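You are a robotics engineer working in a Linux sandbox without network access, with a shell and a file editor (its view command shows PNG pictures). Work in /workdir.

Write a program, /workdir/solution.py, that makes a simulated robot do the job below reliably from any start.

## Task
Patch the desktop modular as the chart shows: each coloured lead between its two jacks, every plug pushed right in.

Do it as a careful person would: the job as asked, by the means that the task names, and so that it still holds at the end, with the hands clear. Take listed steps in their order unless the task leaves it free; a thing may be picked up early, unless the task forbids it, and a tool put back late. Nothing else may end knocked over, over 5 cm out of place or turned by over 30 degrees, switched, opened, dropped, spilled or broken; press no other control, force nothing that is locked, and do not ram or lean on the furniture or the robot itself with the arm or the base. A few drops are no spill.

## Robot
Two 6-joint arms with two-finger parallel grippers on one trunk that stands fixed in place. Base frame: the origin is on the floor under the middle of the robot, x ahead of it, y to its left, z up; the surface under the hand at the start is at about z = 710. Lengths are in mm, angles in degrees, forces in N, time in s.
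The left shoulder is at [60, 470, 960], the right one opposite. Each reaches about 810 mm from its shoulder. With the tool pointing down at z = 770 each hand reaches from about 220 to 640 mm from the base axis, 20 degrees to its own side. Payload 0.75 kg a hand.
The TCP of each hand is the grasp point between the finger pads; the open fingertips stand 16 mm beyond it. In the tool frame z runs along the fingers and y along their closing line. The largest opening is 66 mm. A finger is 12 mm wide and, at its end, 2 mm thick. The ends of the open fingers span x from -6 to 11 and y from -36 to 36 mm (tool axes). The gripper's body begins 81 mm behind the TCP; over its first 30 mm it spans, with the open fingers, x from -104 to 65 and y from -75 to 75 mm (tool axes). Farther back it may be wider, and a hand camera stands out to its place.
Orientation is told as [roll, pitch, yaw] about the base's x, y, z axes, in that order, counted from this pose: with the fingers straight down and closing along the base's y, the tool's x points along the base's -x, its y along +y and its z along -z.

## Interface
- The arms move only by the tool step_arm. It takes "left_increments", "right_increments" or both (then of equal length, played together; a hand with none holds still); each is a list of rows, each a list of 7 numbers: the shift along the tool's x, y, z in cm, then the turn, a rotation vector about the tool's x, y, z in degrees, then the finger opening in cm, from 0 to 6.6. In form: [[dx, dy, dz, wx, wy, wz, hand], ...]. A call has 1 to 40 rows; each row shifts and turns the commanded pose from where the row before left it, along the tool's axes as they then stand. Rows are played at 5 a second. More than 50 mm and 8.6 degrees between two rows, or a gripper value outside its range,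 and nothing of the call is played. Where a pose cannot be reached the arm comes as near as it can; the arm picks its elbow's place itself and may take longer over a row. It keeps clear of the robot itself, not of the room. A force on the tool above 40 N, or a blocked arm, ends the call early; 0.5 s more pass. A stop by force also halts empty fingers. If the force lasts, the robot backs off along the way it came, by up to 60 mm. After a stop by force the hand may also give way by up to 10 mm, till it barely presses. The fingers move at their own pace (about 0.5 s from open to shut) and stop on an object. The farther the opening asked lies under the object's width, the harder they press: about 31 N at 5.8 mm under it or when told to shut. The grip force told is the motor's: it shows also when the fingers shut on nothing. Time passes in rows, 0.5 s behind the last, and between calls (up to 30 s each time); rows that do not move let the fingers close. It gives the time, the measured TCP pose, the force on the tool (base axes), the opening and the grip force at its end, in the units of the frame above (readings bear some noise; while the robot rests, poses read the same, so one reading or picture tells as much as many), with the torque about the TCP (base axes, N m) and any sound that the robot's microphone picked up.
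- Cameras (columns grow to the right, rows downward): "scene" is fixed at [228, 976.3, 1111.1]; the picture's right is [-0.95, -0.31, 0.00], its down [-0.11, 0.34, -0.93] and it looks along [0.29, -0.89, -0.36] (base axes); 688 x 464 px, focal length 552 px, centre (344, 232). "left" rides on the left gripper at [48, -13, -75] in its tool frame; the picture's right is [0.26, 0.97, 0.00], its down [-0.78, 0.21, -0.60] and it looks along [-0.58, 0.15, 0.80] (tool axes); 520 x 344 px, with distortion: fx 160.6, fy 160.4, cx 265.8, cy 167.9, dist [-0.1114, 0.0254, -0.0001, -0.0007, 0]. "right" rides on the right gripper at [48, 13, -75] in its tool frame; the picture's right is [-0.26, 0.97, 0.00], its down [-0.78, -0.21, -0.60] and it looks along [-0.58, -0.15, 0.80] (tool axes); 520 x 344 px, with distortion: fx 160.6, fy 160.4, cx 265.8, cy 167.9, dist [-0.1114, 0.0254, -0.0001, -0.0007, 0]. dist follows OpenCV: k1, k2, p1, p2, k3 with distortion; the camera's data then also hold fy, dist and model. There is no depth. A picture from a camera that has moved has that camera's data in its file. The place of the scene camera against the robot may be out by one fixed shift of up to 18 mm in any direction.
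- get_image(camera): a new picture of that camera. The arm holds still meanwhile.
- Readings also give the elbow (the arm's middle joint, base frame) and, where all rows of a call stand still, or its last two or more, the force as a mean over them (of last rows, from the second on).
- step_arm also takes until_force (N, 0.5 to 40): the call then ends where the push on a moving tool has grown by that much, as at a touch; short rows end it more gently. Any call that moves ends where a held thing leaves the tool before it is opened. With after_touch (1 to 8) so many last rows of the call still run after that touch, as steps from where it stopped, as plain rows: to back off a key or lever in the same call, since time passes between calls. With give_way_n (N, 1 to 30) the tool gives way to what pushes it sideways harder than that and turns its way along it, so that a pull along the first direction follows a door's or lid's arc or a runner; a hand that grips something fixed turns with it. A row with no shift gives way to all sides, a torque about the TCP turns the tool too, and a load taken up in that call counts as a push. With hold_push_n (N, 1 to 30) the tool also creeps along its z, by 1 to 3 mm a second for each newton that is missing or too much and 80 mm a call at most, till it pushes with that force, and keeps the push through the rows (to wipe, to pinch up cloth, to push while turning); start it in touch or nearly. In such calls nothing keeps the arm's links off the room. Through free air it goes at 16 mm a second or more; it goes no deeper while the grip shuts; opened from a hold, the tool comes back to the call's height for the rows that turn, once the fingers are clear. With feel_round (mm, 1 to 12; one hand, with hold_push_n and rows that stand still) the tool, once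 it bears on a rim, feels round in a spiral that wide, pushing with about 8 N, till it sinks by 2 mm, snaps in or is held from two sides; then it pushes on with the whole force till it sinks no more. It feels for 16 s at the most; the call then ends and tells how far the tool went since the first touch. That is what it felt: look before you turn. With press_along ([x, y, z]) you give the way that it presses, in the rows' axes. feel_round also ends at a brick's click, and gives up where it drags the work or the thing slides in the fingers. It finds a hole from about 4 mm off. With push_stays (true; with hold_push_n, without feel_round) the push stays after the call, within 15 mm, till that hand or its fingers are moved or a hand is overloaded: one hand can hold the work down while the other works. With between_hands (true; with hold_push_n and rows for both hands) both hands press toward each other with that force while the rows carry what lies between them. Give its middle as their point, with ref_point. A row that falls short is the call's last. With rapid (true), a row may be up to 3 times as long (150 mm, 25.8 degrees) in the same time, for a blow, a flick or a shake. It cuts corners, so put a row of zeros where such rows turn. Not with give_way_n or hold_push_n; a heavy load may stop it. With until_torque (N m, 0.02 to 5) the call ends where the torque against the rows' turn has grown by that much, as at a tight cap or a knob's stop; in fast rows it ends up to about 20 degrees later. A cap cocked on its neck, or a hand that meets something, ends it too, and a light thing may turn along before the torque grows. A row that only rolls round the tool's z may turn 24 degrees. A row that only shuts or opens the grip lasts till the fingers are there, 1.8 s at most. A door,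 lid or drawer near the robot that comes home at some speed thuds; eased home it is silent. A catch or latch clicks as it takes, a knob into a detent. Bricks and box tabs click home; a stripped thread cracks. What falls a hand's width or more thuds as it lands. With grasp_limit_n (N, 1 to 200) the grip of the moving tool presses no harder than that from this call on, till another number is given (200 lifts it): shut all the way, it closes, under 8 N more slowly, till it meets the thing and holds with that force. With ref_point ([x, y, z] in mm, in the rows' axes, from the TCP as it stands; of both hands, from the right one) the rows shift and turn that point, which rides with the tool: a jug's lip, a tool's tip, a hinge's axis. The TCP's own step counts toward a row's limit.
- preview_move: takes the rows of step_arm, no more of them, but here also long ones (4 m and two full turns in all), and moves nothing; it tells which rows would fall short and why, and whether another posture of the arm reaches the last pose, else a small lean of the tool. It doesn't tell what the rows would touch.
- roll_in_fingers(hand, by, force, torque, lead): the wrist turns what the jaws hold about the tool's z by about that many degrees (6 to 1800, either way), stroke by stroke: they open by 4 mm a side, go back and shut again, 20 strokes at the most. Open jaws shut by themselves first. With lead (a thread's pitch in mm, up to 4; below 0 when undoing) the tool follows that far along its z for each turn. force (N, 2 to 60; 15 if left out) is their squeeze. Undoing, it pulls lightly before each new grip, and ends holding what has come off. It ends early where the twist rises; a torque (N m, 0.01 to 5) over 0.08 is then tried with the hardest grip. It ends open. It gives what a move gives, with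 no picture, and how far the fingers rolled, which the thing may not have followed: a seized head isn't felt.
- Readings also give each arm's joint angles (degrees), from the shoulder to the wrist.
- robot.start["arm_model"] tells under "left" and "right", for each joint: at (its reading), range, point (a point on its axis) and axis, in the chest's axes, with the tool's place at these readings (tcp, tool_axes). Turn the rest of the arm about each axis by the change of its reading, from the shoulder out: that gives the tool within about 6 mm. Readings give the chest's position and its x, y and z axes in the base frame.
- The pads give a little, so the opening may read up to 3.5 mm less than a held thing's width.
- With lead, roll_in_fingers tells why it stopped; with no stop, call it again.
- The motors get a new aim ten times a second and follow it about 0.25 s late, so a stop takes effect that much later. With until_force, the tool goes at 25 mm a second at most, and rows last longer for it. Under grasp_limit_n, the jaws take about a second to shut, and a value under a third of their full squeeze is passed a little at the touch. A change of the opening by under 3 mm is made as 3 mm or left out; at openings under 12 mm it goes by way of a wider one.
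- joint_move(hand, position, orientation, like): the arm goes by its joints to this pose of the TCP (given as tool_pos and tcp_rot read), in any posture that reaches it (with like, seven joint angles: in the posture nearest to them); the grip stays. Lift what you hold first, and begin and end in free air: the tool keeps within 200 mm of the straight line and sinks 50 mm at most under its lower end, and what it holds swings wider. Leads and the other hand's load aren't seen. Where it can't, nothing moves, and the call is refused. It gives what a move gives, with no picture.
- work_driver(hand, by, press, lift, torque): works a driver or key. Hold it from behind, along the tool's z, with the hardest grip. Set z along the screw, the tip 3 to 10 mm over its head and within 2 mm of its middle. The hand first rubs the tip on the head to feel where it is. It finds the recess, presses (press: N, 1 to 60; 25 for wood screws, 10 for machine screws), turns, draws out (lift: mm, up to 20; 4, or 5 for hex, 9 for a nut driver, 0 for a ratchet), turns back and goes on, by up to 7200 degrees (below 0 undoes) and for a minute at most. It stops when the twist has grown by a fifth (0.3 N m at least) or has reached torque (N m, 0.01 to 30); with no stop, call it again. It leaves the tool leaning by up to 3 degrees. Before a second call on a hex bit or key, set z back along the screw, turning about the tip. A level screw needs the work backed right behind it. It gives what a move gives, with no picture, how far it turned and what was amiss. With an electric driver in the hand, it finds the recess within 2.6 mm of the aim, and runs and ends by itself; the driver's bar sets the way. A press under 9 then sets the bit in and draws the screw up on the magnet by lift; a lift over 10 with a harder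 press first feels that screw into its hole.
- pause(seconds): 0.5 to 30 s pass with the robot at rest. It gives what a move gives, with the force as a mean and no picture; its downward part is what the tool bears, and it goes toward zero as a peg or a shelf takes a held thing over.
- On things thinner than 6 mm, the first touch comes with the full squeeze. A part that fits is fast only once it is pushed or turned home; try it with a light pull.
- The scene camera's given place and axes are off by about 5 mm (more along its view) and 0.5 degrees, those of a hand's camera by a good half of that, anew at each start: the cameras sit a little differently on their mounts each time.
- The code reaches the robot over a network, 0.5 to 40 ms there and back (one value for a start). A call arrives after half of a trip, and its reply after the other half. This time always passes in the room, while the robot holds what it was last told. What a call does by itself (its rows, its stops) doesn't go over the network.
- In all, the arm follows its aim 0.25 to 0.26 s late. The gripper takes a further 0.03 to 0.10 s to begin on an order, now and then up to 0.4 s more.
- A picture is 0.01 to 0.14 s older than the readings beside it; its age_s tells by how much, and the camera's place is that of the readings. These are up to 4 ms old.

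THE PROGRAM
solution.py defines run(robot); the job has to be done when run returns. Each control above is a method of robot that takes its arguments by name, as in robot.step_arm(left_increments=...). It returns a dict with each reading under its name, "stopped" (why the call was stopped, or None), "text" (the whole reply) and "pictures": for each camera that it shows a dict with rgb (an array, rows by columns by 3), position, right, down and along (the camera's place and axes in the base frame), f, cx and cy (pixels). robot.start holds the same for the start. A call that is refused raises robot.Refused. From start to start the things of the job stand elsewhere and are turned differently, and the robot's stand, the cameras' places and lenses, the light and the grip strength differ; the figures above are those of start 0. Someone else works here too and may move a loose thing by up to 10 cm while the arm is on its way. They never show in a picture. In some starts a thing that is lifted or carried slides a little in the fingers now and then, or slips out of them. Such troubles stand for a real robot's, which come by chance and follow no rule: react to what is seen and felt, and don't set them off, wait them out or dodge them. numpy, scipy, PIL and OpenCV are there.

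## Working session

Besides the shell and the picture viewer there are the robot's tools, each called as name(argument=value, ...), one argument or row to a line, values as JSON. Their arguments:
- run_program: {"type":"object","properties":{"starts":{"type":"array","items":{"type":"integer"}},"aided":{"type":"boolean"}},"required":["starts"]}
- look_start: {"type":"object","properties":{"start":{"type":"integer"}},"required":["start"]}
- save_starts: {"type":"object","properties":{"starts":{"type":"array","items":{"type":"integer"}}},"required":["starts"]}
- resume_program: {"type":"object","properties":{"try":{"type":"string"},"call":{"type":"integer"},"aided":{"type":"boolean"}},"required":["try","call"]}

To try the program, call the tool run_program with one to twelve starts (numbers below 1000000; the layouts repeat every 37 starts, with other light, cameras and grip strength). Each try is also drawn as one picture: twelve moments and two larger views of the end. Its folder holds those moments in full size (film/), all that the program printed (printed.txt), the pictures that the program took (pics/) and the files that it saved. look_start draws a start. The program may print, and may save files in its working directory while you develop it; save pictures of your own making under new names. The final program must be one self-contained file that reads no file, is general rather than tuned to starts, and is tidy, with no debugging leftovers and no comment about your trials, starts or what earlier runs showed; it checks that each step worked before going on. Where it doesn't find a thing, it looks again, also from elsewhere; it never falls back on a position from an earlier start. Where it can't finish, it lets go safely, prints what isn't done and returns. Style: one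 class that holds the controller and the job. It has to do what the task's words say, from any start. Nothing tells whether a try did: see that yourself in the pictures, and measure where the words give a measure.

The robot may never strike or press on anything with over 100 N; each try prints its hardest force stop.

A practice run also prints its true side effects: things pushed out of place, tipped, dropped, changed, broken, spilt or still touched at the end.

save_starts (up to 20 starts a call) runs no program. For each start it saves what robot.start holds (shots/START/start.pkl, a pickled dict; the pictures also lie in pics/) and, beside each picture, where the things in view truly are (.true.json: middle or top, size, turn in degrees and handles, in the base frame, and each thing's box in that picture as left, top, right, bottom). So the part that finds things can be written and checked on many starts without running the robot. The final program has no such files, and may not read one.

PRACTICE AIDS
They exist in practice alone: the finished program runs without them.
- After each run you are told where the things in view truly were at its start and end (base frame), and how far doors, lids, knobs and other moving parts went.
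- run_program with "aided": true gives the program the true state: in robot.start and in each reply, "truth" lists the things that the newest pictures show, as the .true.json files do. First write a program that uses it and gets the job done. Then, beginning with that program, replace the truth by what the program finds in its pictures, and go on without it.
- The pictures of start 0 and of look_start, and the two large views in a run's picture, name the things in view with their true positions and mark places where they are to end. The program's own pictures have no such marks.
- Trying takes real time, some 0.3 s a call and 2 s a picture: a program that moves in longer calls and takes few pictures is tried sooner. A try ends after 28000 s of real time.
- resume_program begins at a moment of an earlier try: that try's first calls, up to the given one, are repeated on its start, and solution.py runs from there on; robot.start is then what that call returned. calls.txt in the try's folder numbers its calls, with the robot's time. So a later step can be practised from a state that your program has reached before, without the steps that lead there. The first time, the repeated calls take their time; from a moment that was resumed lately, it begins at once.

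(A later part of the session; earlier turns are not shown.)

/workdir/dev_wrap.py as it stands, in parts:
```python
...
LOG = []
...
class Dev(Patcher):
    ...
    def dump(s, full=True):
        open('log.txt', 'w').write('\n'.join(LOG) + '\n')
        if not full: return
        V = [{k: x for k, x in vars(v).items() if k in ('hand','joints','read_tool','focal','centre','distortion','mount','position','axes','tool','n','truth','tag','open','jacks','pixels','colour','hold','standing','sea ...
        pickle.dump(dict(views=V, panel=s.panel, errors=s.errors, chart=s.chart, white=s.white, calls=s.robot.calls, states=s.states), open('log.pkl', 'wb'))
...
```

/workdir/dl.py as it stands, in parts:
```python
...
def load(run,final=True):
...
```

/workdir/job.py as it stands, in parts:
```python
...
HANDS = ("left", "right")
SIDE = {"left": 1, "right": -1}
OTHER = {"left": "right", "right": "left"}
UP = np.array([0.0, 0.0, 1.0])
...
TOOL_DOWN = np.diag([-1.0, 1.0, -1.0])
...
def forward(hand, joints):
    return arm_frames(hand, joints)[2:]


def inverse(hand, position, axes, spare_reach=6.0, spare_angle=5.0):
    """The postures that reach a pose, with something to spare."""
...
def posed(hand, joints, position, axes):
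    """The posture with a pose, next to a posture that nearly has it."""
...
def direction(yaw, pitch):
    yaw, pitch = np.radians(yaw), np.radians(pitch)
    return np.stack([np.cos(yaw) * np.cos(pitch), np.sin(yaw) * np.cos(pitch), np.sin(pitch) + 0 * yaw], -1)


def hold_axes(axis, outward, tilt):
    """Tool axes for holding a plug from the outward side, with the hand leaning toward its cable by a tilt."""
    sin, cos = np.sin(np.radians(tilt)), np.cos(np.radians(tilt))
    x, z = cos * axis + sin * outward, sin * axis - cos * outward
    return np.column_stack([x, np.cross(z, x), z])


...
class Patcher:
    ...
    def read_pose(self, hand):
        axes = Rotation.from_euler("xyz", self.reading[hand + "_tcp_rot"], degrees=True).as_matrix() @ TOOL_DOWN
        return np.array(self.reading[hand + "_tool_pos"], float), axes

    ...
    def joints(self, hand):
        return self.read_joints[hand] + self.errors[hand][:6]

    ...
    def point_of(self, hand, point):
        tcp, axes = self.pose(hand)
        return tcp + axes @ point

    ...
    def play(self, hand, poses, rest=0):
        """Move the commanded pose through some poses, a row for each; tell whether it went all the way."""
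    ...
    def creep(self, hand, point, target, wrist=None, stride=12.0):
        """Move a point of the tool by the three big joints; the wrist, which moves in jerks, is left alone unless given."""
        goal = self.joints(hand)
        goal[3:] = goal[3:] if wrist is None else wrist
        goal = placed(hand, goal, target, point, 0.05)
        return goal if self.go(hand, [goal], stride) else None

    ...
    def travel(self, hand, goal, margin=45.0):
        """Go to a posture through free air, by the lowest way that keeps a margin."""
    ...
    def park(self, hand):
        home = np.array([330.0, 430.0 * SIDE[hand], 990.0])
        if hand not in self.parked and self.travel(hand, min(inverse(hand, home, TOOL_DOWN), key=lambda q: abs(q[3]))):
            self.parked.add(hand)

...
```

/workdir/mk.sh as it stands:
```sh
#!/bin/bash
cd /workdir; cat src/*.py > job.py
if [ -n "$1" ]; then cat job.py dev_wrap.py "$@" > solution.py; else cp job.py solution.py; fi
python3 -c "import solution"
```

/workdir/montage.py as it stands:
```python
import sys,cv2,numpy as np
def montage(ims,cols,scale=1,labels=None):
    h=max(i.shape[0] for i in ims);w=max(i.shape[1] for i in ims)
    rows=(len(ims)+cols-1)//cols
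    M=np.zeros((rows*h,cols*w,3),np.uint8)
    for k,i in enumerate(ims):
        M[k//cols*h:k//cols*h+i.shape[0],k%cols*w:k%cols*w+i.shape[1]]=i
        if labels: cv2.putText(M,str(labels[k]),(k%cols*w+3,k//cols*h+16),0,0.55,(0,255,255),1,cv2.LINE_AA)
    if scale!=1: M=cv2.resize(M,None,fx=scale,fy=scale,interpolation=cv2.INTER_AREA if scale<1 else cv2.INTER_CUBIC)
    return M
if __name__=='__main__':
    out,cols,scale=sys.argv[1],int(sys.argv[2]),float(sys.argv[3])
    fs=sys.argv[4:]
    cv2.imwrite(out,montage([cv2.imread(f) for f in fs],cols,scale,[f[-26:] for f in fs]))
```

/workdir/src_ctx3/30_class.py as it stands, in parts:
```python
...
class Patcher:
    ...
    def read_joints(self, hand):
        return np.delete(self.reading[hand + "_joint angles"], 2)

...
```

```bash
cd /workdir; for s in 3 17 0; do echo == $s; tail -5 runs/022_start$s/printed.txt; wc -l runs/022_start$s/log.txt; done; head -70 runs/022_start5/log.txt | cut -c1-230
```

```text
== 3
238 runs/022_start3/log.txt
== 17
429 runs/022_start17/log.txt
== 0
536 runs/022_start0/log.txt
20  swing_to left to [ 44.  25. 113.  64.   1.  81.] -> True
21  calibrate [479.9 -56.6 746.8   1.5] [ 0.  -0.3 -0.4  1.8 -0.1  1.9  2.4  2.9 -5.3 -0.1  0.1  0. ] 8 -> None
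41  calibrate [483.6 -52.6 744.3   1.8] [-0.5 -0.   0.1  0.4  0.   1.4  2.4  1.  -4.9 -0.1 -0.2 -0.1] 17 -> None
44    STOP step_arm out of reach
47  read_chart  -> {'yellow': [(0, 1), (1, 0)], 'green': [(0, 2), (4, 0)], 'red': [(1, 2), (3, 0)], 'blue': [(2, 2), (3, 1)], 'orange': [(3, 2), (5, 0)], 'purple': [(4, 2), (5, 1)]}
56  survey {'red': [[703.0, -467.0]], 'purple': [[607.0, -330.0]], 'yellow': [[652.0, 227.0]], 'blue': [[536.0, 390.0], [551.0, 428.0]], 'orange': [[648.0, 310.0], [651.0, 270.0]], 'green': [[731.0, -331.0], [734.0, -371.0]]} -> N
56  lead_order  -> (yellow, purple, green, orange, red, blue)
56 ==== yellow
61  find_plugs [([648, 231, 717], 90), ([648, 191, 717], 90)] -> (plug([651. 228. 717.] yaw -1 pitch 0 s 1.51), plug([650. 187. 717.] yaw -1 pitch 0 s 1.46))
61  plan_move  -> (grasp(left tilt 45 (0, 'plug([651. 228. 717.] yaw -1 pitch 0 s 1.51)') m 1.2), (0, 1))
68  lower at [-0.3 -0.2 -1.8] F [-7.2  4.2  7.8] -> 1.76
69  close_on 12.6 tilt 45.3 pad [-0.   0.  10.8] -> True
71  check_hold hold([44.8  1.5 -0.7  0.7  1.6] paint 0.91 edges 0.62) open 12.6 [([648, 235, 771], 90), ([648, 189, 717], 90)] -> True
71  take_loose  -> True
74  ring_offset 5 -> ([ 0.5 -0.   0. ], True)
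74  hover hold([45.1 11.6 -0.1  0.3 -0.1] paint 0.73 edges 0.70) [([473, 105, 803], 3), ([653, 170, 716], 90)]
77  lower at [ 2.7 -0.6  0.3] F [-8.   9.7 11.4] -> -0.26
82  lower at [ 1.8  0.9 -0.9] F [-5.1  8.   4.3] -> 0.95
86  lower at [ 0.5 -1.3  2.5] F [-5.2  6.5  3.3] -> -2.45
89  lower at [-0.3 -1.9  1.7] F [-5.2  7.1  3.2] -> -1.65
96  lower at [ 0.2 -0.6  0.7] F [ 0.7 -0.4  6. ] -> -0.67
99  lower at [-0.5 -1.   1.3] F [-3.6  6.2  4.3] -> -1.34
106  lower at [ 1.5  0.6 -0.5] F [0.2 1.  4.9] -> 0.54
113  lower at [-1. -2.  1.] F [-5.7  5.3  7.2] -> -0.98
117  lower at [0.1 0.6 0.4] F [-5.5  8.5  7.6] -> -0.35
122  lower at [ 0.2 -2.   0.8] F [ 0.7 -0.5  8. ] -> -0.79
127  lower at [-0.7 -2.1  0.8] F [-5.7  7.4  5.3] -> -0.79
130  lower at [-1.5 -0.1  2. ] F [-5.1  5.3  3.7] -> -1.96
134  lower at [-2.1 -2.7  2.5] F [-2.8  2.5  3.4] -> -2.47
139  lower at [-0.3 -1.8  1. ] F [-6.   6.7  7.1] -> -0.96
141  enter_jack (0, 1) q [ 53.  32.  94. 119. -40. -81.] -> None
148  lower at [ 1.2 -0.6  2.8] F [-5.7  4.  14.7] -> -2.78
150  lay_down ([453.9 286.  720.1]) -> None
150 ==== yellow
154  find_plugs [([501, 272, 720], 80), ([610, 163, 717], 90)] -> (plug([505. 270. 717.] yaw 68 pitch 0 s 1.33))
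154  plan_move  -> (grasp(left tilt 33 (0, 'plug([505. 270. 717.] yaw 68 pitch 0 s 1.33)') m 0.9), (1, 0))
161  lower at [-0.4  0.2  1.5] F [-8.1  6.   6.8] -> -1.47
162  close_on 12.4 tilt 33.1 pad [-0.4  0.  13.4] -> True
164  check_hold hold([33.7 -0.4 -0.1  0.9  1.3] paint 0.92 edges 0.51) open 12.4 [([498, 273, 777], 81), ([609, 163, 717], 90)] -> True
164  take_loose  -> True
168  ring_offset 1 -> ([-0.2 -0.2  0. ], True)
168  hover hold([44.8 10.4 -0.4  0.9  0.3] paint 0.76 edges 0.73) [([516, 43, 805], 9), ([589, 223, 719], 81)]
171  lower at [ 3.4 -2.8 -0.7] F [-5.8  7.8  6.4] -> 0.71
176  lower at [ 0.5 -2.6  4.1] F [-5.7  9.8  3. ] -> -4.07
182  lower at [ 1.6 -0.5 -0.8] F [-6.9  8.9  5.6] -> 0.84
187  lower at [-0.2 -1.9 -0.6] F [-5.1  9.7  4.2] -> 0.63
193  lower at [-1.2 -0.5  1.3] F [-6.2  9.3  3.8] -> -1.32
198  lower at [ 0.3  0.5 -1.2] F [-6.2  6.5  5.3] -> 1.24
202  lower at [-2.2 -2.6  4.3] F [-6.2  8.8  4.3] -> -4.27
209  lower at [-2.4 -0.6 -1.1] F [-6.4  7.6  7.5] -> 1.08
214  lower at [3.7 1.8 2.3] F [-6.5  8.9  4.7] -> -2.28
219  lower at [-1.3 -0.5  3.3] F [-5.7  9.1  4.1] -> -3.26
225  lower at [ 0.5 -0.4 -0.2] F [-5.7  7.7  3.7] -> 0.21
231  lower at [-0.9  1.6  1.9] F [-6.   9.2  4.1] -> -1.95
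234  lower at [-3.2 -0.8  1.9] F [-6.6  8.8  3.5] -> -1.92
239  lower at [ 3.5 -1.7 -0.6] F [-6.5  9.6  5.3] -> 0.59
241  enter_jack (1, 0) q [ 56.  45.  76. -71.  47. 105.] -> None
249  lower at [ 1.7 -0.3 -0.9] F [-6.7  3.6 10.5] -> 0.87
251  lay_down ([494.4 287.6 716.4]) -> None
251 ==== yellow
255  find_plugs [([490, 297, 717], 90), ([599, 244, 717], 90)] -> (plug([494. 295. 717.] yaw 7 pitch 0 s 1.47))
255  plan_move  -> (grasp(left tilt 40 (0, 'plug([494. 295. 717.] yaw 7 pitch 0 s 1.47)') m 1.3), (0, 1))
261  lower at [ 0.1 -0.7  2.1] F [-9.5  4.8 13.9] -> -2.07
262  close_on 12.4 tilt 40.9 pad [-3.2  0.  12.7] -> True
264  check_hold hold([40.4  2.  -0.3  0.6  0.3] paint 0.90 edges 0.79) open 12.4 [([490, 296, 777], 90), ([600, 241, 717], 90)] -> True
264  take_loose  -> True
269  ring_offset 7 -> ([ 0.5 -0.3  0. ], True)
269  hover hold([40.3 11.7 -0.1  0.9 -0.2] paint 0.59 edges 0.65) [([474, 107, 803], 2), ([617, 248, 716], 90)]
272  lower at [ 2.8 -0.7 -0.8] F [-5.2  6.6  6.6] -> 0.84
277  lower at [ 2.9 -1.7 -0.2] F [-6.4  7.3  5.8] -> 0.20
```

```bash
cd /workdir && ls runs/022_start3; tail -5 runs/022_start3/calls.txt | cut -c1-300; cat runs/022_start3/log.txt | cut -c1-200 | head -50
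```

```text
calls.txt
film
film.png
log.txt
pics
printed.txt
solution.py
580 1220.1 s step_arm
581 1220.9 s step_arm
582 1221.6 s step_arm
583 1223.4 s step_arm
584 1226.1 s step_arm
19    STOP step_arm out of reach
21  calibrate [462.8  -7.1 743.5   3.5] [ 0.   0.2 -0.4  1.1 -1.9 -0.1 -0.  -0.4  2.2  0.1  0.2  0.2] 9 -> None
41  calibrate [462.8  -7.5 744.5   3.6] [ 0.2 -0.1  0.1 -1.2 -1.   0.  -0.2  3.4 -3.4 -0.5  0.  -0. ] 18 -> None
49  read_chart  -> {'yellow': [(0, 1), (1, 0)], 'green': [(0, 2), (4, 0)], 'red': [(1, 2), (3, 0)], 'blue': [(2, 2), (3, 1)], 'orange': [(3, 2), (5, 0)], 'purple': [(4, 2), (5, 1)]}
54  survey {'green': [[564.0, -320.0], [562.0, -360.0]], 'red': [[542.0, -488.0], [554.0, -449.0]], 'purple': [[568.0, -241.0], [564.0, -281.0]], 'yellow': [[561.0, 269.0], [561.0, 229.0]], 'blue': [[
54  lead_order  -> (yellow, purple, orange, green, red, blue)
54 ==== yellow
58  find_plugs [([555, 271, 717], 90), ([552, 231, 717], 90)] -> (plug([561. 268. 717.] yaw -4 pitch 0 s 1.64), plug([560. 228. 717.] yaw -4 pitch 0 s 1.54))
58  plan_move  -> (grasp(left tilt 45 (0, 'plug([561. 268. 717.] yaw -4 pitch 0 s 1.64)') m 1.3), (0, 1))
65  lower at [ 3.  -1.6 15.4] F [-6.7  4.2  5.7] -> -15.36
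66  take_loose  -> False
66 ==== yellow
70  find_plugs [([555, 271, 717], 90), ([552, 231, 717], 90)] -> (plug([561. 268. 717.] yaw -4 pitch 0 s 1.65), plug([559. 228. 717.] yaw -5 pitch 0 s 1.54))
70  plan_move  -> (grasp(left tilt 40 (0, 'plug([561. 268. 717.] yaw -4 pitch 0 s 1.65)') m 1.1), (0, 1))
77  lower at [ 3.  -2.3 15.1] F [-7.7  3.5  5.2] -> -15.07
78  take_loose  -> False
78 ==== yellow
82  find_plugs [([555, 271, 717], 90), ([552, 231, 717], 90)] -> (plug([562. 268. 717.] yaw -4 pitch 0 s 1.67), plug([559. 228. 717.] yaw -5 pitch 0 s 1.56))
82  plan_move  -> (grasp(left tilt 25 (0, 'plug([562. 268. 717.] yaw -4 pitch 0 s 1.67)') m 0.9), (0, 1))
89  lower at [ 5.7 -1.  16.7] F [-6.3  3.3  4.2] -> -16.66
90  take_loose  -> False
90 ==== yellow
94  find_plugs [([555, 271, 717], 90), ([552, 231, 717], 90)] -> (plug([562. 268. 717.] yaw -4 pitch 0 s 1.65), plug([558. 228. 717.] yaw -4 pitch 0 s 1.53))
94  plan_move  -> (grasp(left tilt 33 (0, 'plug([562. 268. 717.] yaw -4 pitch 0 s 1.65)') m 0.9), (0, 1))
100  guide miss [-4.1  1.5 -9.1] F [0.5 0.5 1.8] q [ 28.  39. 104. -71.  15. -87.] -> False
101  take_loose  -> False
101 ==== yellow
105  find_plugs [([555, 271, 717], 90), ([552, 231, 717], 90)] -> (plug([562. 268. 717.] yaw -4 pitch 0 s 1.62), plug([558. 228. 717.] yaw -5 pitch 0 s 1.58))
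105  plan_move  -> (grasp(left tilt 45 (0, 'plug([562. 268. 717.] yaw -4 pitch 0 s 1.62)') m 0.9), (0, 1))
112  lower at [ 2.7 -1.7 15.1] F [-6.9  3.2  4.6] -> -15.09
113  take_loose  -> False
113 ==== yellow
117  find_plugs [([555, 271, 717], 90), ([552, 231, 717], 90)] -> (plug([561. 268. 717.] yaw -4 pitch 0 s 1.63), plug([558. 228. 717.] yaw -5 pitch 0 s 1.51))
117  plan_move  -> (grasp(left tilt 15 (0, 'plug([561. 268. 717.] yaw -4 pitch 0 s 1.63)') m 1.0), (0, 1))
124  lower at [ 4.  -1.4 15.7] F [-11.1   4.7   3.5] -> -15.65
125  take_loose  -> False
125 ==== yellow
129  find_plugs [([555, 271, 717], 90), ([552, 231, 717], 90)] -> (plug([562. 268. 717.] yaw -4 pitch 0 s 1.66), plug([559. 228. 717.] yaw -5 pitch 0 s 1.51))
129  plan_move  -> (grasp(left tilt 40 (10, 'plug([562. 268. 717.] yaw -4 pitch 0 s 1.66)') m 0.8), (0, 1))
136  lower at [ 3.3 -3.4 17.5] F [-7.4  4.   3.4] -> -17.45
137  take_loose  -> False
137 ==== yellow
141  find_plugs [([555, 271, 717], 90), ([552, 231, 717], 90)] -> (plug([561. 268. 717.] yaw -4 pitch 0 s 1.61), plug([559. 228. 717.] yaw -4 pitch 0 s 1.55))
141  plan_move  -> (grasp(left tilt 45 (-10, 'plug([561. 268. 717.] yaw -4 pitch 0 s 1.61)') m 0.7), (0, 1))
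143  take_loose  -> False
143 ==== yellow
147  find_plugs [([555, 271, 717], 90), ([552, 231, 717], 90)] -> (plug([561. 268. 717.] yaw -4 pitch 0 s 1.62), plug([559. 228. 717.] yaw -5 pitch 0 s 1.60))
147  plan_move  -> (grasp(left tilt 40 (0, 'plug([561. 268. 717.] yaw -4 pitch 0 s 1.62)') m 0.7), (0, 1))
154  lower at [ 3.4 -1.3 15.5] F [-6.2  3.9  3.9] -> -15.48
155  take_loose  -> False
```

```bash
cd /workdir && free -m; cat /sys/fs/cgroup/memory.max 2>/dev/null; cat /sys/fs/cgroup/memory.events 2>/dev/null; dmesg 2>/dev/null | tail -5; du -sh runs; df -h /workdir | tail -1; ls runs/022_start3/pics | wc -l; ls runs/022_start17/pics | wc -l; ls runs/022_start0/pics | wc -l; ls runs/022_start5/pics | wc -l; cat runs/022_start3/printed.txt
```

```text
               total        used        free      shared  buff/cache   available
Mem:            3984         267        3785          13         110        3717
Swap:              0           0           0
999M	runs
/dev/vda        252G  2.5G   79G   4% /
346
534
582
876
```

```bash
cd /workdir && cat > t_calls.py <<'E'
import sys
from dl import *
run,hand,a,b=sys.argv[1],sys.argv[2],int(sys.argv[3]),int(sys.argv[4])
L=pickle.load(open(f'runs/{run}/log.pkl','rb'))
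last=None
for c in L['calls']:
    n,name,o=c[:3]
    if a<=n<=b:
        ax=Rotation.from_euler("xyz", o[hand + "_tcp_rot"], degrees=True).as_matrix() @ TOOL_DOWN
        q=posed(hand,np.delete(o[hand+'_joint angles'],2),np.array(o[hand+'_tool_pos']),ax)
        print(n,o['time_s'],np.array(o[hand+'_tool_pos']),q,'dq',q-last if last is not None else '',np.array(o[hand+'_ft_force']), c[3] if len(c)>3 else '');last=q
E
python3 t_calls.py 022_start5 left 62 112
```

```text
62 126.4 [593.9 224.3 780.3] [ 31.67  43.84  91.77  98.43 -21.13  99.9 ] dq  [-6.8  4.6  4.4] 
64 127.7 [618.4 225.  743.7] [ 30.4   51.85  84.19  95.27 -20.98 103.2 ] dq [-1.28  8.01 -7.57 -3.16  0.15  3.3 ] [-7.1  3.   5.6] 
65 129.0 [619.5 224.8 732.7] [ 30.36  53.57  83.17  93.78 -20.95 104.88] dq [-0.03  1.72 -1.02 -1.5   0.03  1.69] [-6.   4.1  6.7] 
66 129.9 [618.5 224.6 726.2] [ 30.36  54.36  82.79  93.96 -20.74 104.48] dq [-0.    0.79 -0.38  0.19  0.2  -0.41] [-6.1  2.5  5.6] 
67 130.7 [618.2 224.7 724. ] [ 30.37  54.64  82.68  93.8  -20.74 104.62] dq [ 0.01  0.28 -0.11 -0.17  0.    0.14] [-8.8  3.9  8.9] 
68 131.4 [618.8 224.4 723.9] [ 30.37  54.75  82.38  94.58 -20.79 103.68] dq [ 0.    0.11 -0.3   0.79 -0.05 -0.94] [-7.2  4.2  7.8] 
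69 133.1 [620.5 227.3 724.2] [ 30.15  54.82  82.34  93.92 -21.09 104.66] dq [-0.22  0.07 -0.04 -0.66 -0.3   0.98] [-4.5  2.7  7.6] 
70 135.0 [618.5 229.1 778.5] [ 30.23  47.05  85.24 106.76 -22.45  91.36] dq [  0.07  -7.77   2.9   12.83  -1.36 -13.3 ] [ 9.4 -4.8 -9.9] 
72 142.2 [469.6  99.2 874.3] [ 54.14  31.53  93.42 119.03 -41.08 -85.44] dq [  23.91  -15.52    8.18   12.27  -18.63 -176.79] [ 0.5  1.4 -5.6] 
73 143.5 [466.5 102.1 833. ] [ 54.05  35.25  96.93 108.96 -36.8  -72.62] dq [ -0.09   3.72   3.52 -10.06   4.29  12.82] [-0.7 -1.7  4.2] 
75 144.6 [469.6 100.1 818.3] [ 53.92  37.72  95.47 108.5  -36.7  -72.18] dq [-0.14  2.48 -1.46 -0.46  0.1   0.44] [-5.5  6.8  3.8] 
76 145.8 [470.6  99.2 813. ] [ 53.9   38.66  94.81 108.59 -36.78 -72.73] dq [-0.01  0.94 -0.67  0.09 -0.08 -0.55] [-7.2  7.9  5.6] 
77 146.7 [471.9  98.6 813. ] [ 53.87  38.87  94.51 108.38 -36.88 -72.97] dq [-0.03  0.21 -0.3  -0.21 -0.1  -0.24] [-8.   9.7 11.4] 
78 147.5 [470.7 100.3 814.8] [ 53.78  38.24  95.25 108.24 -36.51 -72.24] dq [-0.1  -0.62  0.74 -0.14  0.37  0.73] [ 5.  -7.8 -7.4] 
79 148.2 [468.4 101.6 814.4] [ 53.86  37.96  95.75 108.5  -36.48 -72.69] dq [ 0.09 -0.29  0.5   0.26  0.03 -0.45] [ 6.1 -8.1 -8.2] 
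80 149.0 [468.8  99.5 817.4] [ 54.01  37.81  95.46 108.58 -36.66 -72.27] dq [ 0.14 -0.15 -0.3   0.07 -0.19  0.42] [ 0.2 -0.6 -7.1] 
81 149.9 [469.7  99.  813.5] [ 53.98  38.5   95.01 108.5  -36.69 -72.51] dq [-0.03  0.68 -0.45 -0.07 -0.03 -0.24] [-5.4  7.6  2.7] 
82 150.8 [471.1 100.3 811.8] [ 53.82  38.78  94.93 108.13 -36.77 -72.27] dq [-0.15  0.29 -0.08 -0.37 -0.08  0.24] [-5.1  8.   4.3] 
83 151.7 [469.8 100.8 815.3] [ 53.9   38.16  95.23 108.75 -36.91 -72.69] dq [ 0.08 -0.62  0.29  0.61 -0.14 -0.42] [ 7.2 -8.1 -7.1] 
84 152.4 [467.6  99.9 815.5] [ 54.13  37.97  95.57 108.51 -36.78 -72.4 ] dq [ 0.23 -0.19  0.35 -0.23  0.13  0.29] [ 5.  -7.4 -6.9] 
85 153.1 [468.6  99.7 817.8] [ 54.02  37.73  95.53 108.6  -36.68 -72.56] dq [-0.11 -0.24 -0.04  0.08  0.1  -0.16] [ 4.6 -8.8 -7.9] 
86 154.2 [469.8  98.7 815.2] [ 54.01  38.32  94.98 108.61 -36.8  -72.41] dq [-0.01  0.6  -0.55  0.01 -0.12  0.15] [-5.2  6.5  3.3] 
87 154.9 [469.7  98.2 820.8] [ 54.02  37.59  95.1  109.13 -36.84 -72.9 ] dq [ 0.01 -0.74  0.12  0.52 -0.04 -0.49] [ 6.2 -8.1 -7.6] 
88 155.7 [468.2 101.3 817.3] [ 53.89  37.53  95.99 108.32 -36.38 -72.28] dq [-0.13 -0.05  0.89 -0.82  0.46  0.62] [ 1.8 -2.5  1.4] 
89 156.6 [469.2  98.3 814.4] [ 53.98  38.3   95.11 108.65 -36.42 -72.48] dq [ 0.09  0.77 -0.88  0.33 -0.04 -0.2 ] [-5.2  7.1  3.2] 
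90 157.3 [469.1  98.4 820.1] [ 54.04  37.54  95.44 108.51 -36.59 -72.22] dq [ 0.06 -0.76  0.33 -0.14 -0.17  0.26] [ 6.3 -9.7 -6.8] 
91 158.0 [468.7  99.4 820.1] [ 54.01  37.41  95.71 108.34 -36.57 -72.37] dq [-0.02 -0.13  0.27 -0.16  0.03 -0.15] [ 4.1 -6.6 -5.9] 
92 158.7 [468.6 101.7 818.2] [ 53.9   37.46  96.11 107.81 -36.51 -71.7 ] dq [-0.11  0.05  0.4  -0.53  0.05  0.67] [-0.5 -1.7  3.3] 
93 159.4 [466.7 100.5 817.2] [ 54.18  37.58  96.07 108.01 -36.7  -71.76] dq [ 0.28  0.12 -0.05  0.2  -0.19 -0.07] [-1.6  2.9  2.9] 
94 160.1 [468.5  98.9 819.3] [ 54.07  37.58  95.51 108.62 -36.68 -72.57] dq [-0.1   0.   -0.56  0.6   0.02 -0.8 ] [-4.5  5.7  3. ] 
95 161.2 [469.5  99.1 813.6] [ 53.97  38.41  95.23 108.09 -36.52 -71.7 ] dq [-0.11  0.83 -0.27 -0.53  0.17  0.87] [-3.5  3.4  3.1] 
96 162.1 [469.5  99.2 813.4] [ 53.96  38.42  95.26 108.02 -36.49 -72.11] dq [-0.01  0.01  0.03 -0.07  0.03 -0.41] [ 0.7 -0.4  6. ] 
97 162.9 [468.3 100.3 817.1] [ 53.93  37.71  95.48 109.33 -36.61 -73.45] dq [-0.03 -0.71  0.22  1.3  -0.12 -1.34] [ 4.7 -6.1 -7. ] 
98 163.7 [468.1 100.4 817.4] [ 53.97  37.66  95.58 109.12 -36.65 -73.24] dq [ 0.04 -0.05  0.1  -0.2  -0.04  0.22] [ 5.1 -4.9 -7.6] 
99 164.6 [469.   98.9 814.1] [ 54.02  38.34  95.11 108.73 -36.66 -72.56] dq [ 0.05  0.68 -0.48 -0.39 -0.01  0.67] [-3.6  6.2  4.3] 
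100 165.3 [468.3  98.8 819.8] [ 54.06  37.47  95.53 108.84 -36.6  -72.87] dq [ 0.04 -0.87  0.43  0.11  0.05 -0.31] [ 5.1 -8.7 -7.2] 
101 166.0 [466.4 102.3 816.8] [ 54.01  37.38  96.38 108.29 -36.48 -72.11] dq [-0.05 -0.09  0.84 -0.55  0.12  0.76] [ 1.  -2.7  3.1] 
102 166.7 [467.7 100.4 819. ] [ 54.01  37.37  95.88 108.72 -36.55 -72.67] dq [-0.   -0.01 -0.5   0.42 -0.07 -0.56] [-5.2  5.8  2.7] 
103 167.4 [466.5 102.1 817. ] [ 54.03  37.41  96.26 108.45 -36.6  -72.2 ] dq [ 0.03  0.04  0.38 -0.27 -0.05  0.47] [ 0.6 -1.9  2.3] 
104 168.1 [467.9  99.9 818.9] [ 54.05  37.48  95.76 108.6  -36.63 -72.35] dq [ 0.02  0.07 -0.5   0.15 -0.04 -0.15] [-5.2  7.2  3.9] 
105 169.2 [469.5  99.4 813.6] [ 53.9   38.37  95.11 108.79 -36.52 -72.88] dq [-0.15  0.9  -0.65  0.19  0.11 -0.53] [-4.7  8.   2.9] 
106 170.2 [470.8 100.2 812.2] [ 53.84  38.7   95.   108.14 -36.74 -72.13] dq [-0.05  0.32 -0.1  -0.66 -0.22  0.76] [0.2 1.  4.9] 
107 171.1 [469.6  99.7 816.6] [ 53.95  38.01  95.26 108.62 -36.75 -72.68] dq [ 0.1  -0.69  0.26  0.48 -0.02 -0.55] [ 5.9 -8.4 -7.4] 
108 171.8 [468.3 100.  816.3] [ 54.03  37.88  95.54 108.59 -36.68 -72.67] dq [ 0.08 -0.13  0.28 -0.03  0.07  0.02] [ 6.9 -8.4 -6.5] 
109 172.5 [467.9  99.2 817.2] [ 54.1   37.79  95.5  108.74 -36.68 -72.81] dq [ 0.07 -0.1  -0.04  0.15  0.   -0.14] [ 6.1 -7.  -7.5] 
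110 173.2 [468.  101.3 818.5] [ 53.94  37.41  95.93 108.64 -36.6  -72.67] dq [-0.16 -0.38  0.43 -0.1   0.08  0.14] [  6.9 -10.4  -6. ] 
111 173.9 [468.6 101.5 818.8] [ 53.9   37.4   96.01 108.19 -36.56 -72.17] dq [-0.05 -0.01  0.07 -0.44  0.04  0.5 ] [-4.   5.7  3.4] 
112 175.0 [467.6  98.1 813.7] [ 54.19  38.3   95.36 108.25 -36.54 -72.42] dq [ 0.29  0.9  -0.65  0.06  0.01 -0.25] [-5.   8.3  3.9] 
```

```bash
cd /workdir && cat > t_tau.py <<'E'
import sys
from dl import *
def jac(hand,q):
    now=forward(hand,q); cols=[]
    for ch in 0.01*np.eye(6):
        p=forward(hand,q+ch); cols.append(np.concatenate([(p[0]-now[0])/1000, cv2.Rodrigues(p[1]@now[1].T)[0][:,0]])/np.radians(0.01))
    return np.array(cols).T
def table(run,hand):
    L=pickle.load(open(f'runs/{run}/log.pkl','rb')); out=[]
    for c in L['calls']:
        n,name,o=c[:3]
        ax=Rotation.from_euler("xyz", o[hand + "_tcp_rot"], degrees=True).as_matrix() @ TOOL_DOWN
        raw=np.delete(o[hand+'_joint angles'],2)
        q=posed(hand,raw,np.array(o[hand+'_tool_pos']),ax)
        tau=jac(hand,q).T@np.concatenate([o[hand+'_ft_force'],o[hand+'_ft_torque']])
        out.append((n,o['time_s'],raw,q,tau,np.array(o[hand+'_tool_pos']),c))
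    return out
if __name__=='__main__':
    run,hand,a,b=sys.argv[1],sys.argv[2],int(sys.argv[3]),int(sys.argv[4])
    T=table(run,hand)
    for p,t in zip(T,T[1:]):
        if a<=t[0]<=b: print(t[0],'raw',t[2],'dq',(t[3]-p[3])[:3],'tau',t[4])
E
python3 t_tau.py 022_start5 left 72 112
```

```text
72 raw [ 54.1  31.5  93.4 119.1 -41.1 -85.6] dq [ 23.91 -15.52   8.18] tau [-0.54  3.    2.02  0.39  0.01 -0.09]
73 raw [ 54.1  35.2  97.  109.  -36.8 -72.7] dq [-0.09  3.72  3.52] tau [ 0.71 -2.3  -1.57 -0.23 -0.03  0.11]
75 raw [ 53.9  37.7  95.5 108.5 -36.6 -72.2] dq [-0.14  2.48 -1.46] tau [-0.95 -0.75  1.88  0.5  -1.34  0.09]
76 raw [ 53.9  38.7  94.8 108.7 -36.8 -72.8] dq [-0.01  0.94 -0.67] tau [-0.55 -1.36  2.04  0.52 -1.28 -0.  ]
77 raw [ 53.9  38.9  94.5 108.5 -36.9 -73.1] dq [-0.03  0.21 -0.3 ] tau [-0.99 -4.07  1.07  0.22 -1.85 -0.07]
78 raw [ 53.8  38.3  95.2 108.3 -36.5 -72.4] dq [-0.1  -0.62  0.74] tau [ 1.39  2.64 -0.92 -0.14  1.56 -0.03]
79 raw [ 53.9  38.   95.7 108.5 -36.5 -72.7] dq [ 0.09 -0.29  0.5 ] tau [ 1.2   2.87 -1.06 -0.2   1.72 -0.04]
80 raw [ 54.   37.8  95.5 108.6 -36.6 -72.4] dq [ 0.14 -0.15 -0.3 ] tau [ 0.27  3.7   1.94  0.5   0.53 -0.03]
81 raw [ 54.   38.5  95.  108.6 -36.7 -72.6] dq [-0.03  0.68 -0.45] tau [-0.95 -0.18  2.29  0.49 -1.04  0.  ]
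82 raw [ 53.8  38.8  94.8 108.4 -36.8 -72.5] dq [-0.15  0.29 -0.08] tau [-1.26 -0.91  1.96  0.36 -1.26 -0.05]
83 raw [ 53.9  38.2  95.2 108.7 -36.9 -72.7] dq [ 0.08 -0.62  0.29] tau [ 0.86  2.22 -1.57 -0.37  1.69 -0.07]
84 raw [ 54.1  38.   95.5 108.7 -36.8 -72.6] dq [ 0.23 -0.19  0.35] tau [ 1.13  2.43 -0.95 -0.11  1.4   0.01]
85 raw [ 54.1  37.7  95.5 108.7 -36.7 -72.7] dq [-0.11 -0.24 -0.04] tau [ 1.85  2.89 -0.9  -0.11  1.66 -0.04]
86 raw [ 54.   38.3  94.9 108.8 -36.7 -72.6] dq [-0.01  0.6  -0.55] tau [-0.86 -0.53  1.89  0.38 -1.3  -0.  ]
87 raw [ 54.   37.6  95.1 109.3 -36.8 -73.1] dq [ 0.01 -0.74  0.12] tau [ 1.16  2.64 -1.16 -0.24  1.68 -0.06]
88 raw [ 53.9  37.5  96.  108.4 -36.4 -72.4] dq [-0.13 -0.05  0.89] tau [ 0.15 -1.12 -1.42 -0.26  0.1   0.07]
89 raw [ 54.   38.3  95.2 108.6 -36.4 -72.5] dq [ 0.09  0.77 -0.88] tau [-0.73 -0.54  1.95  0.32 -0.95 -0.07]
90 raw [ 54.   37.5  95.5 108.6 -36.5 -72.4] dq [ 0.06 -0.76  0.33] tau [ 1.47  2.12 -1.77 -0.18  1.68  0.08]
91 raw [ 54.   37.4  95.7 108.4 -36.5 -72.5] dq [-0.02 -0.13  0.27] tau [ 1.37  2.   -0.92 -0.19  1.48 -0.05]
92 raw [ 53.9  37.4  96.1 108.  -36.5 -71.9] dq [-0.11  0.05  0.4 ] tau [ 0.67 -1.89 -1.35 -0.19  0.01  0.11]
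93 raw [ 54.1  37.5  96.1 108.1 -36.6 -71.9] dq [ 0.28  0.12 -0.05] tau [-0.37 -1.16  0.17 -0.1  -0.38 -0.09]
94 raw [ 54.1  37.6  95.5 108.7 -36.6 -72.7] dq [-0.1   0.   -0.56] tau [-0.61 -0.59  1.56  0.26 -0.97 -0.06]
95 raw [ 54.   38.4  95.3 108.1 -36.5 -71.8] dq [-0.11  0.83 -0.27] tau [-0.26 -0.91  0.76  0.26 -0.74  0.07]
96 raw [ 54.   38.4  95.3 108.1 -36.5 -72.2] dq [-0.01  0.01  0.03] tau [ 0.02 -3.59 -2.34 -0.71 -0.14  0.01]
97 raw [ 53.9  37.7  95.6 109.2 -36.5 -73.4] dq [-0.03 -0.71  0.22] tau [ 0.8   2.68 -0.48 -0.07  1.24 -0.04]
98 raw [ 54.   37.6  95.6 109.2 -36.6 -73.4] dq [ 0.04 -0.05  0.1 ] tau [ 0.33  3.03 -0.12 -0.06  1.22 -0.08]
99 raw [ 54.   38.3  95.1 108.9 -36.7 -72.8] dq [ 0.05  0.68 -0.48] tau [-1.26 -1.29  1.13  0.32 -1.12  0.11]
100 raw [ 54.   37.4  95.6 108.9 -36.5 -73. ] dq [ 0.04 -0.87  0.43] tau [ 1.57  2.54 -1.14 -0.2   1.5  -0.05]
101 raw [ 54.   37.4  96.3 108.5 -36.5 -72.4] dq [-0.05 -0.09  0.84] tau [ 0.55 -1.99 -1.84 -0.32  0.16  0.08]
102 raw [ 54.   37.4  95.9 108.8 -36.5 -72.7] dq [-0.   -0.01 -0.5 ] tau [-0.38 -0.43  1.76  0.48 -0.77  0.07]
103 raw [ 54.   37.4  96.3 108.5 -36.5 -72.3] dq [0.03 0.04 0.38] tau [ 0.49 -1.51 -1.36 -0.18  0.26  0.1 ]
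104 raw [ 54.   37.4  95.8 108.7 -36.5 -72.5] dq [ 0.02  0.07 -0.5 ] tau [-0.96 -0.9   1.79  0.49 -1.06  0.09]
105 raw [ 53.9  38.4  95.1 108.8 -36.6 -72.9] dq [-0.15  0.9  -0.65] tau [-1.32 -0.32  2.19  0.33 -1.18 -0.07]
106 raw [ 53.8  38.7  95.1 108.1 -36.7 -72.2] dq [-0.05  0.32 -0.1 ] tau [-0.36 -2.6  -1.32 -0.45 -0.32 -0.05]
107 raw [ 53.9  38.   95.2 108.8 -36.7 -72.9] dq [ 0.1  -0.69  0.26] tau [ 1.43  2.48 -1.28 -0.29  1.75 -0.09]
108 raw [ 54.   37.9  95.5 108.8 -36.7 -72.9] dq [ 0.08 -0.13  0.28] tau [ 0.98  1.93 -1.74 -0.35  1.63 -0.03]
109 raw [ 54.1  37.7  95.5 108.8 -36.7 -72.9] dq [ 0.07 -0.1  -0.04] tau [ 0.81  2.66 -0.93 -0.21  1.57 -0.07]
110 raw [ 53.9  37.4  95.9 108.7 -36.6 -72.8] dq [-0.16 -0.38  0.43] tau [ 1.48  1.48 -2.42 -0.36  1.66  0.11]
111 raw [ 53.9  37.4  96.  108.2 -36.5 -72.3] dq [-0.05 -0.01  0.07] tau [-1.07 -0.78  1.4   0.38 -1.21  0.1 ]
112 raw [ 54.2  38.3  95.4 108.4 -36.5 -72.6] dq [ 0.29  0.9  -0.65] tau [-1.28 -0.81  2.02  0.3  -1.21 -0.06]
```

```bash
cd /workdir && cat dev_x.py | head -60; cat t_fric3.py; ls runs | tail -30; sed -n 1,12p runs/022_start5/calls.txt
```

```text
def run(robot):
    b = resumed(robot); h = 'left'; b.parked = set(); b.command = {k: b.read_pose(k) for k in HANDS}; b.grip = {k: 66. for k in HANDS}
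    b.last_seen = {'yellow': [np.array([590, 290, 717.])]}; rng = np.random.default_rng(0)
    A = np.array([25, 16, 114, -7, 12.3, -78]) + b.errors[h][:6]; B = np.array([33.9, 18.8, 122.2, 36.3, -12.5, -67.3]) + b.errors[h][:6]
    def test(tag):
        b.travel(h, A)
        for d in ([0]*6, [0,0,0,0,25,0], [0,0,0,0,-12,0], [0,0,0,-36,0,0], [0,0,0,30,0,0], [0,0,0,0,0,40], [0,0,0,0,0,-40], [0,-12,-10,0,0,0], [-15,0,0,0,0,0], [0,0,0,0,12,0]):
            ok = b.swing_to(h, B + d); LOG.append(f'{tag} {d} {ok} {b.read_joints(h)}')
            if ok: b.swing_to(h, A)
    try:
        b.park('right'); test('empty')
        plugs = b.find_plugs('yellow')
        g = max((g for p in plugs for g in b.desk_grasps(p) if g.hold.values[0] in (33, 40)), key=lambda g: g.merit)
        b.take_loose(g, 'yellow'); test('held')
    except Exception: LOG.append(traceback.format_exc()); print(traceback.format_exc()[-300:])
    b.dump()
import sys,pickle
from job import *
def ik(h,pose,near):
    s=inverse(h,*pose,0,0); return min(s,key=lambda q:np.abs(q-near).sum())
D=pickle.load(open(f'runs/{sys.argv[1]}/fric.pkl','rb'))
E=np.array([ik(d['h'],d['cmd'],d['q'])-ik(d['h'],d['pose'],d['q']) for d in D])
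W,H=1300,150
img=np.full((H*6,W,3),255,np.uint8)
for k in range(6):
    x=np.arange(len(E))*(W-20)/len(E)+10; y=k*H+H/2-(E[:,k]-E[:,k].mean())*70
    cv2.rectangle(img,(0,k*H),(W,k*H+H),(0,0,0)); cv2.putText(img,f'e{k+1} mean {E[:,k].mean():.2f} (box +-1.07)',(5,k*H+14),0,.45,(0,0,0))
    cv2.polylines(img,[np.c_[x,y].astype(np.int32)],False,(200,0,0))
    for a,b in zip(x,y): cv2.circle(img,(int(a),int(b)),2,(0,0,255),-1)
cv2.imwrite('v.png',img)
010_start10
011_start0
011_start1
011_start2
011_start23
011_start3
011_start34
011_start4
011_start5
011_start6
011_start7
011_start8
011_start9
012_start4
012_start7
013_start0
014_start0
015_start0
016_start0
017_start0
018_start0
019_start0
019_start4
019_start7
020_start0
021_start0
022_start0
022_start17
022_start3
022_start5
1 2.9 s step_arm
2 4.6 s step_arm
3 4.6 s get_image
4 6.8 s step_arm
5 6.8 s get_image
6 10.0 s step_arm
7 10.0 s get_image
8 13.3 s step_arm
9 13.3 s get_image
10 16.3 s step_arm
11 16.3 s get_image
12 19.2 s step_arm
```

```bash
cd /workdir
cat > dev_x.py <<'E'
def run(robot):
    b = Dev(robot); rng = np.random.default_rng(0); D = []
    def rec(h, tag):
        r = b.reading; D.append(dict(h=h, tag=tag, cmd=posed(h, b.read_joints[h], *b.command[h]), q=b.read_joints[h].copy(), raw=np.delete(r[h + '_joint angles'], 2), pose=b.read_pose(h), F=r[h + '_ft_force'], T=r[h + '_ft_torque'], t=r['time_s'], stop=r['stopped'] or 'out of reach' in r['text']))
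    try:
        for h in HANDS:
            b.park(OTHER[h])
            for x, y, az in ((470, 100, 200), (400, -60, 130)):
                axes = hold_axes(-UP, direction(az * SIDE[h], 0.), 45); p = np.array([x, y * SIDE[h], 900.])
                b.travel(h, min(inverse(h, p, axes), key=lambda q: np.abs(q - b.joints(h)).sum())); rec(h, 'travel')
                tip = np.array([42., 0, 53]); aim = b.point_of(h, tip) - 10 * UP
                for k in range(8):
                    spot = aim + [*rng.normal(0, 2, 2), 0]
                    for z, stride in ((5, 12), (5, 12), (-1, 3), (-4, 3), (-7, 3)):
                        g = b.creep(h, tip, spot + z * UP, stride=stride); rec(h, f'z{z}'); D[-1]['goal'] = g; D[-1]['miss'] = b.point_of(h, tip) - spot - z * UP
                        if k >= 5: b.play(h, [b.command[h]], 2); rec(h, 'rest')
    except Exception: LOG.append(traceback.format_exc()); print(traceback.format_exc()[-300:])
    pickle.dump(D, open('fric.pkl', 'wb')); b.dump()
E
./mk.sh dev_x.py
```

```text
(no output)
```

run_program(
  starts=[5,3],
)

```text
start 5: the program ran to its end; ended at 241 s after 226 calls; force stops 0; side effects: none; picture: runs/023_start5/film.png
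truly, at the start (base frame, mm): blue patch lead middle [402.0, 458.0, 713.0]; blue patch plug middle [547.0, 428.0, 717.0], turned -110.0 degrees; blue patch plug middle [534.0, 390.0, 717.0], turned -110.0 degrees; orange patch lead middle [501.0, 283.0, 713.0]; orange patch plug middle [646.0, 314.0, 717.0], turned -86.0 degrees; orange patch plug middle [649.0, 274.0, 717.0], turned -86.0 degrees; yellow patch lead middle [501.0, 213.0, 713.0]; yellow patch plug middle [648.0, 231.0, 717.0], turned -91.0 degrees; yellow patch plug middle [648.0, 191.0, 717.0], turned -91.0 degrees; purple patch lead middle [466.0, -289.0, 713.0]; purple patch plug middle [615.0, -288.0, 717.0], turned -101.0 degrees; purple patch plug middle [607.0, -327.0, 717.0], turned -101.0 degrees; green patch lead middle [587.0, -366.0, 713.0]; green patch plug middle [732.0, -328.0, 717.0], turned -87.0 degrees; green patch plug middle [734.0, -368.0, 717.0], turned -87.0 degrees; red patch lead middle [561.0, -506.0, 713.0]
truly, at the end (base frame, mm): blue patch lead middle [402.0, 458.0, 713.0]; blue patch plug middle [547.0, 428.0, 717.0], turned -110.0 degrees; blue patch plug middle [534.0, 390.0, 717.0], turned -110.0 degrees; orange patch lead middle [501.0, 283.0, 713.0]; orange patch plug middle [646.0, 314.0, 717.0], turned -86.0 degrees; orange patch plug middle [649.0, 274.0, 717.0], turned -86.0 degrees; yellow patch lead middle [501.0, 213.0, 713.0]; yellow patch plug middle [648.0, 231.0, 717.0], turned -91.0 degrees; yellow patch plug middle [648.0, 191.0, 717.0], turned -91.0 degrees; purple patch lead middle [466.0, -289.0, 713.0]; purple patch plug middle [615.0, -288.0, 717.0], turned -101.0 degrees; purple patch plug middle [607.0, -327.0, 717.0], turned -101.0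 degrees; green patch lead middle [587.0, -366.0, 713.0]; green patch plug middle [732.0, -328.0, 717.0], turned -87.0 degrees; green patch plug middle [734.0, -368.0, 717.0], turned -87.0 degrees; red patch lead middle [561.0, -506.0, 713.0]

start 3: the program ran to its end; ended at 270 s after 226 calls; force stops 0; side effects: none; picture: runs/023_start3/film.png
truly, at the start (base frame, mm): blue patch lead middle [436.0, 470.0, 713.0]; blue patch plug middle [583.0, 484.0, 717.0], turned -92.0 degrees; blue patch plug middle [582.0, 444.0, 717.0], turned -92.0 degrees; orange patch lead middle [456.0, 325.0, 713.0]; orange patch plug middle [601.0, 357.0, 717.0], turned -85.0 degrees; orange patch plug middle [604.0, 317.0, 717.0], turned -85.0 degrees; yellow patch lead middle [407.0, 260.0, 713.0]; yellow patch plug middle [555.0, 271.0, 717.0], turned -94.0 degrees; yellow patch plug middle [552.0, 231.0, 717.0], turned -94.0 degrees; purple patch lead middle [415.0, -241.0, 713.0]; purple patch plug middle [564.0, -238.0, 717.0], turned -97.0 degrees; purple patch plug middle [559.0, -278.0, 717.0], turned -97.0 degrees; green patch lead middle [412.0, -330.0, 713.0]; green patch plug middle [560.0, -317.0, 717.0], turned -93.0 degrees; green patch plug middle [558.0, -356.0, 717.0], turned -93.0 degrees; red patch lead middle [404.0, -423.0, 713.0]
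truly, at the end (base frame, mm): blue patch lead middle [436.0, 470.0, 713.0]; blue patch plug middle [583.0, 484.0, 717.0], turned -92.0 degrees; blue patch plug middle [582.0, 444.0, 717.0], turned -92.0 degrees; orange patch lead middle [456.0, 325.0, 713.0]; orange patch plug middle [601.0, 357.0, 717.0], turned -85.0 degrees; orange patch plug middle [604.0, 317.0, 717.0], turned -85.0 degrees; yellow patch lead middle [407.0, 260.0, 713.0]; yellow patch plug middle [555.0, 271.0, 717.0], turned -94.0 degrees; yellow patch plug middle [552.0, 231.0, 717.0], turned -94.0 degrees; purple patch lead middle [415.0, -241.0, 713.0]; purple patch plug middle [564.0, -238.0, 717.0], turned -97.0 degrees; purple patch plug middle [559.0, -278.0, 717.0], turned -97.0 degrees; green patch lead middle [412.0, -330.0, 713.0]; green patch plug middle [560.0, -317.0, 717.0], turned -93.0 degrees; green patch plug middle [558.0, -356.0, 717.0], turned -93.0 degrees; red patch lead middle [404.0, -423.0, 713.0]
```

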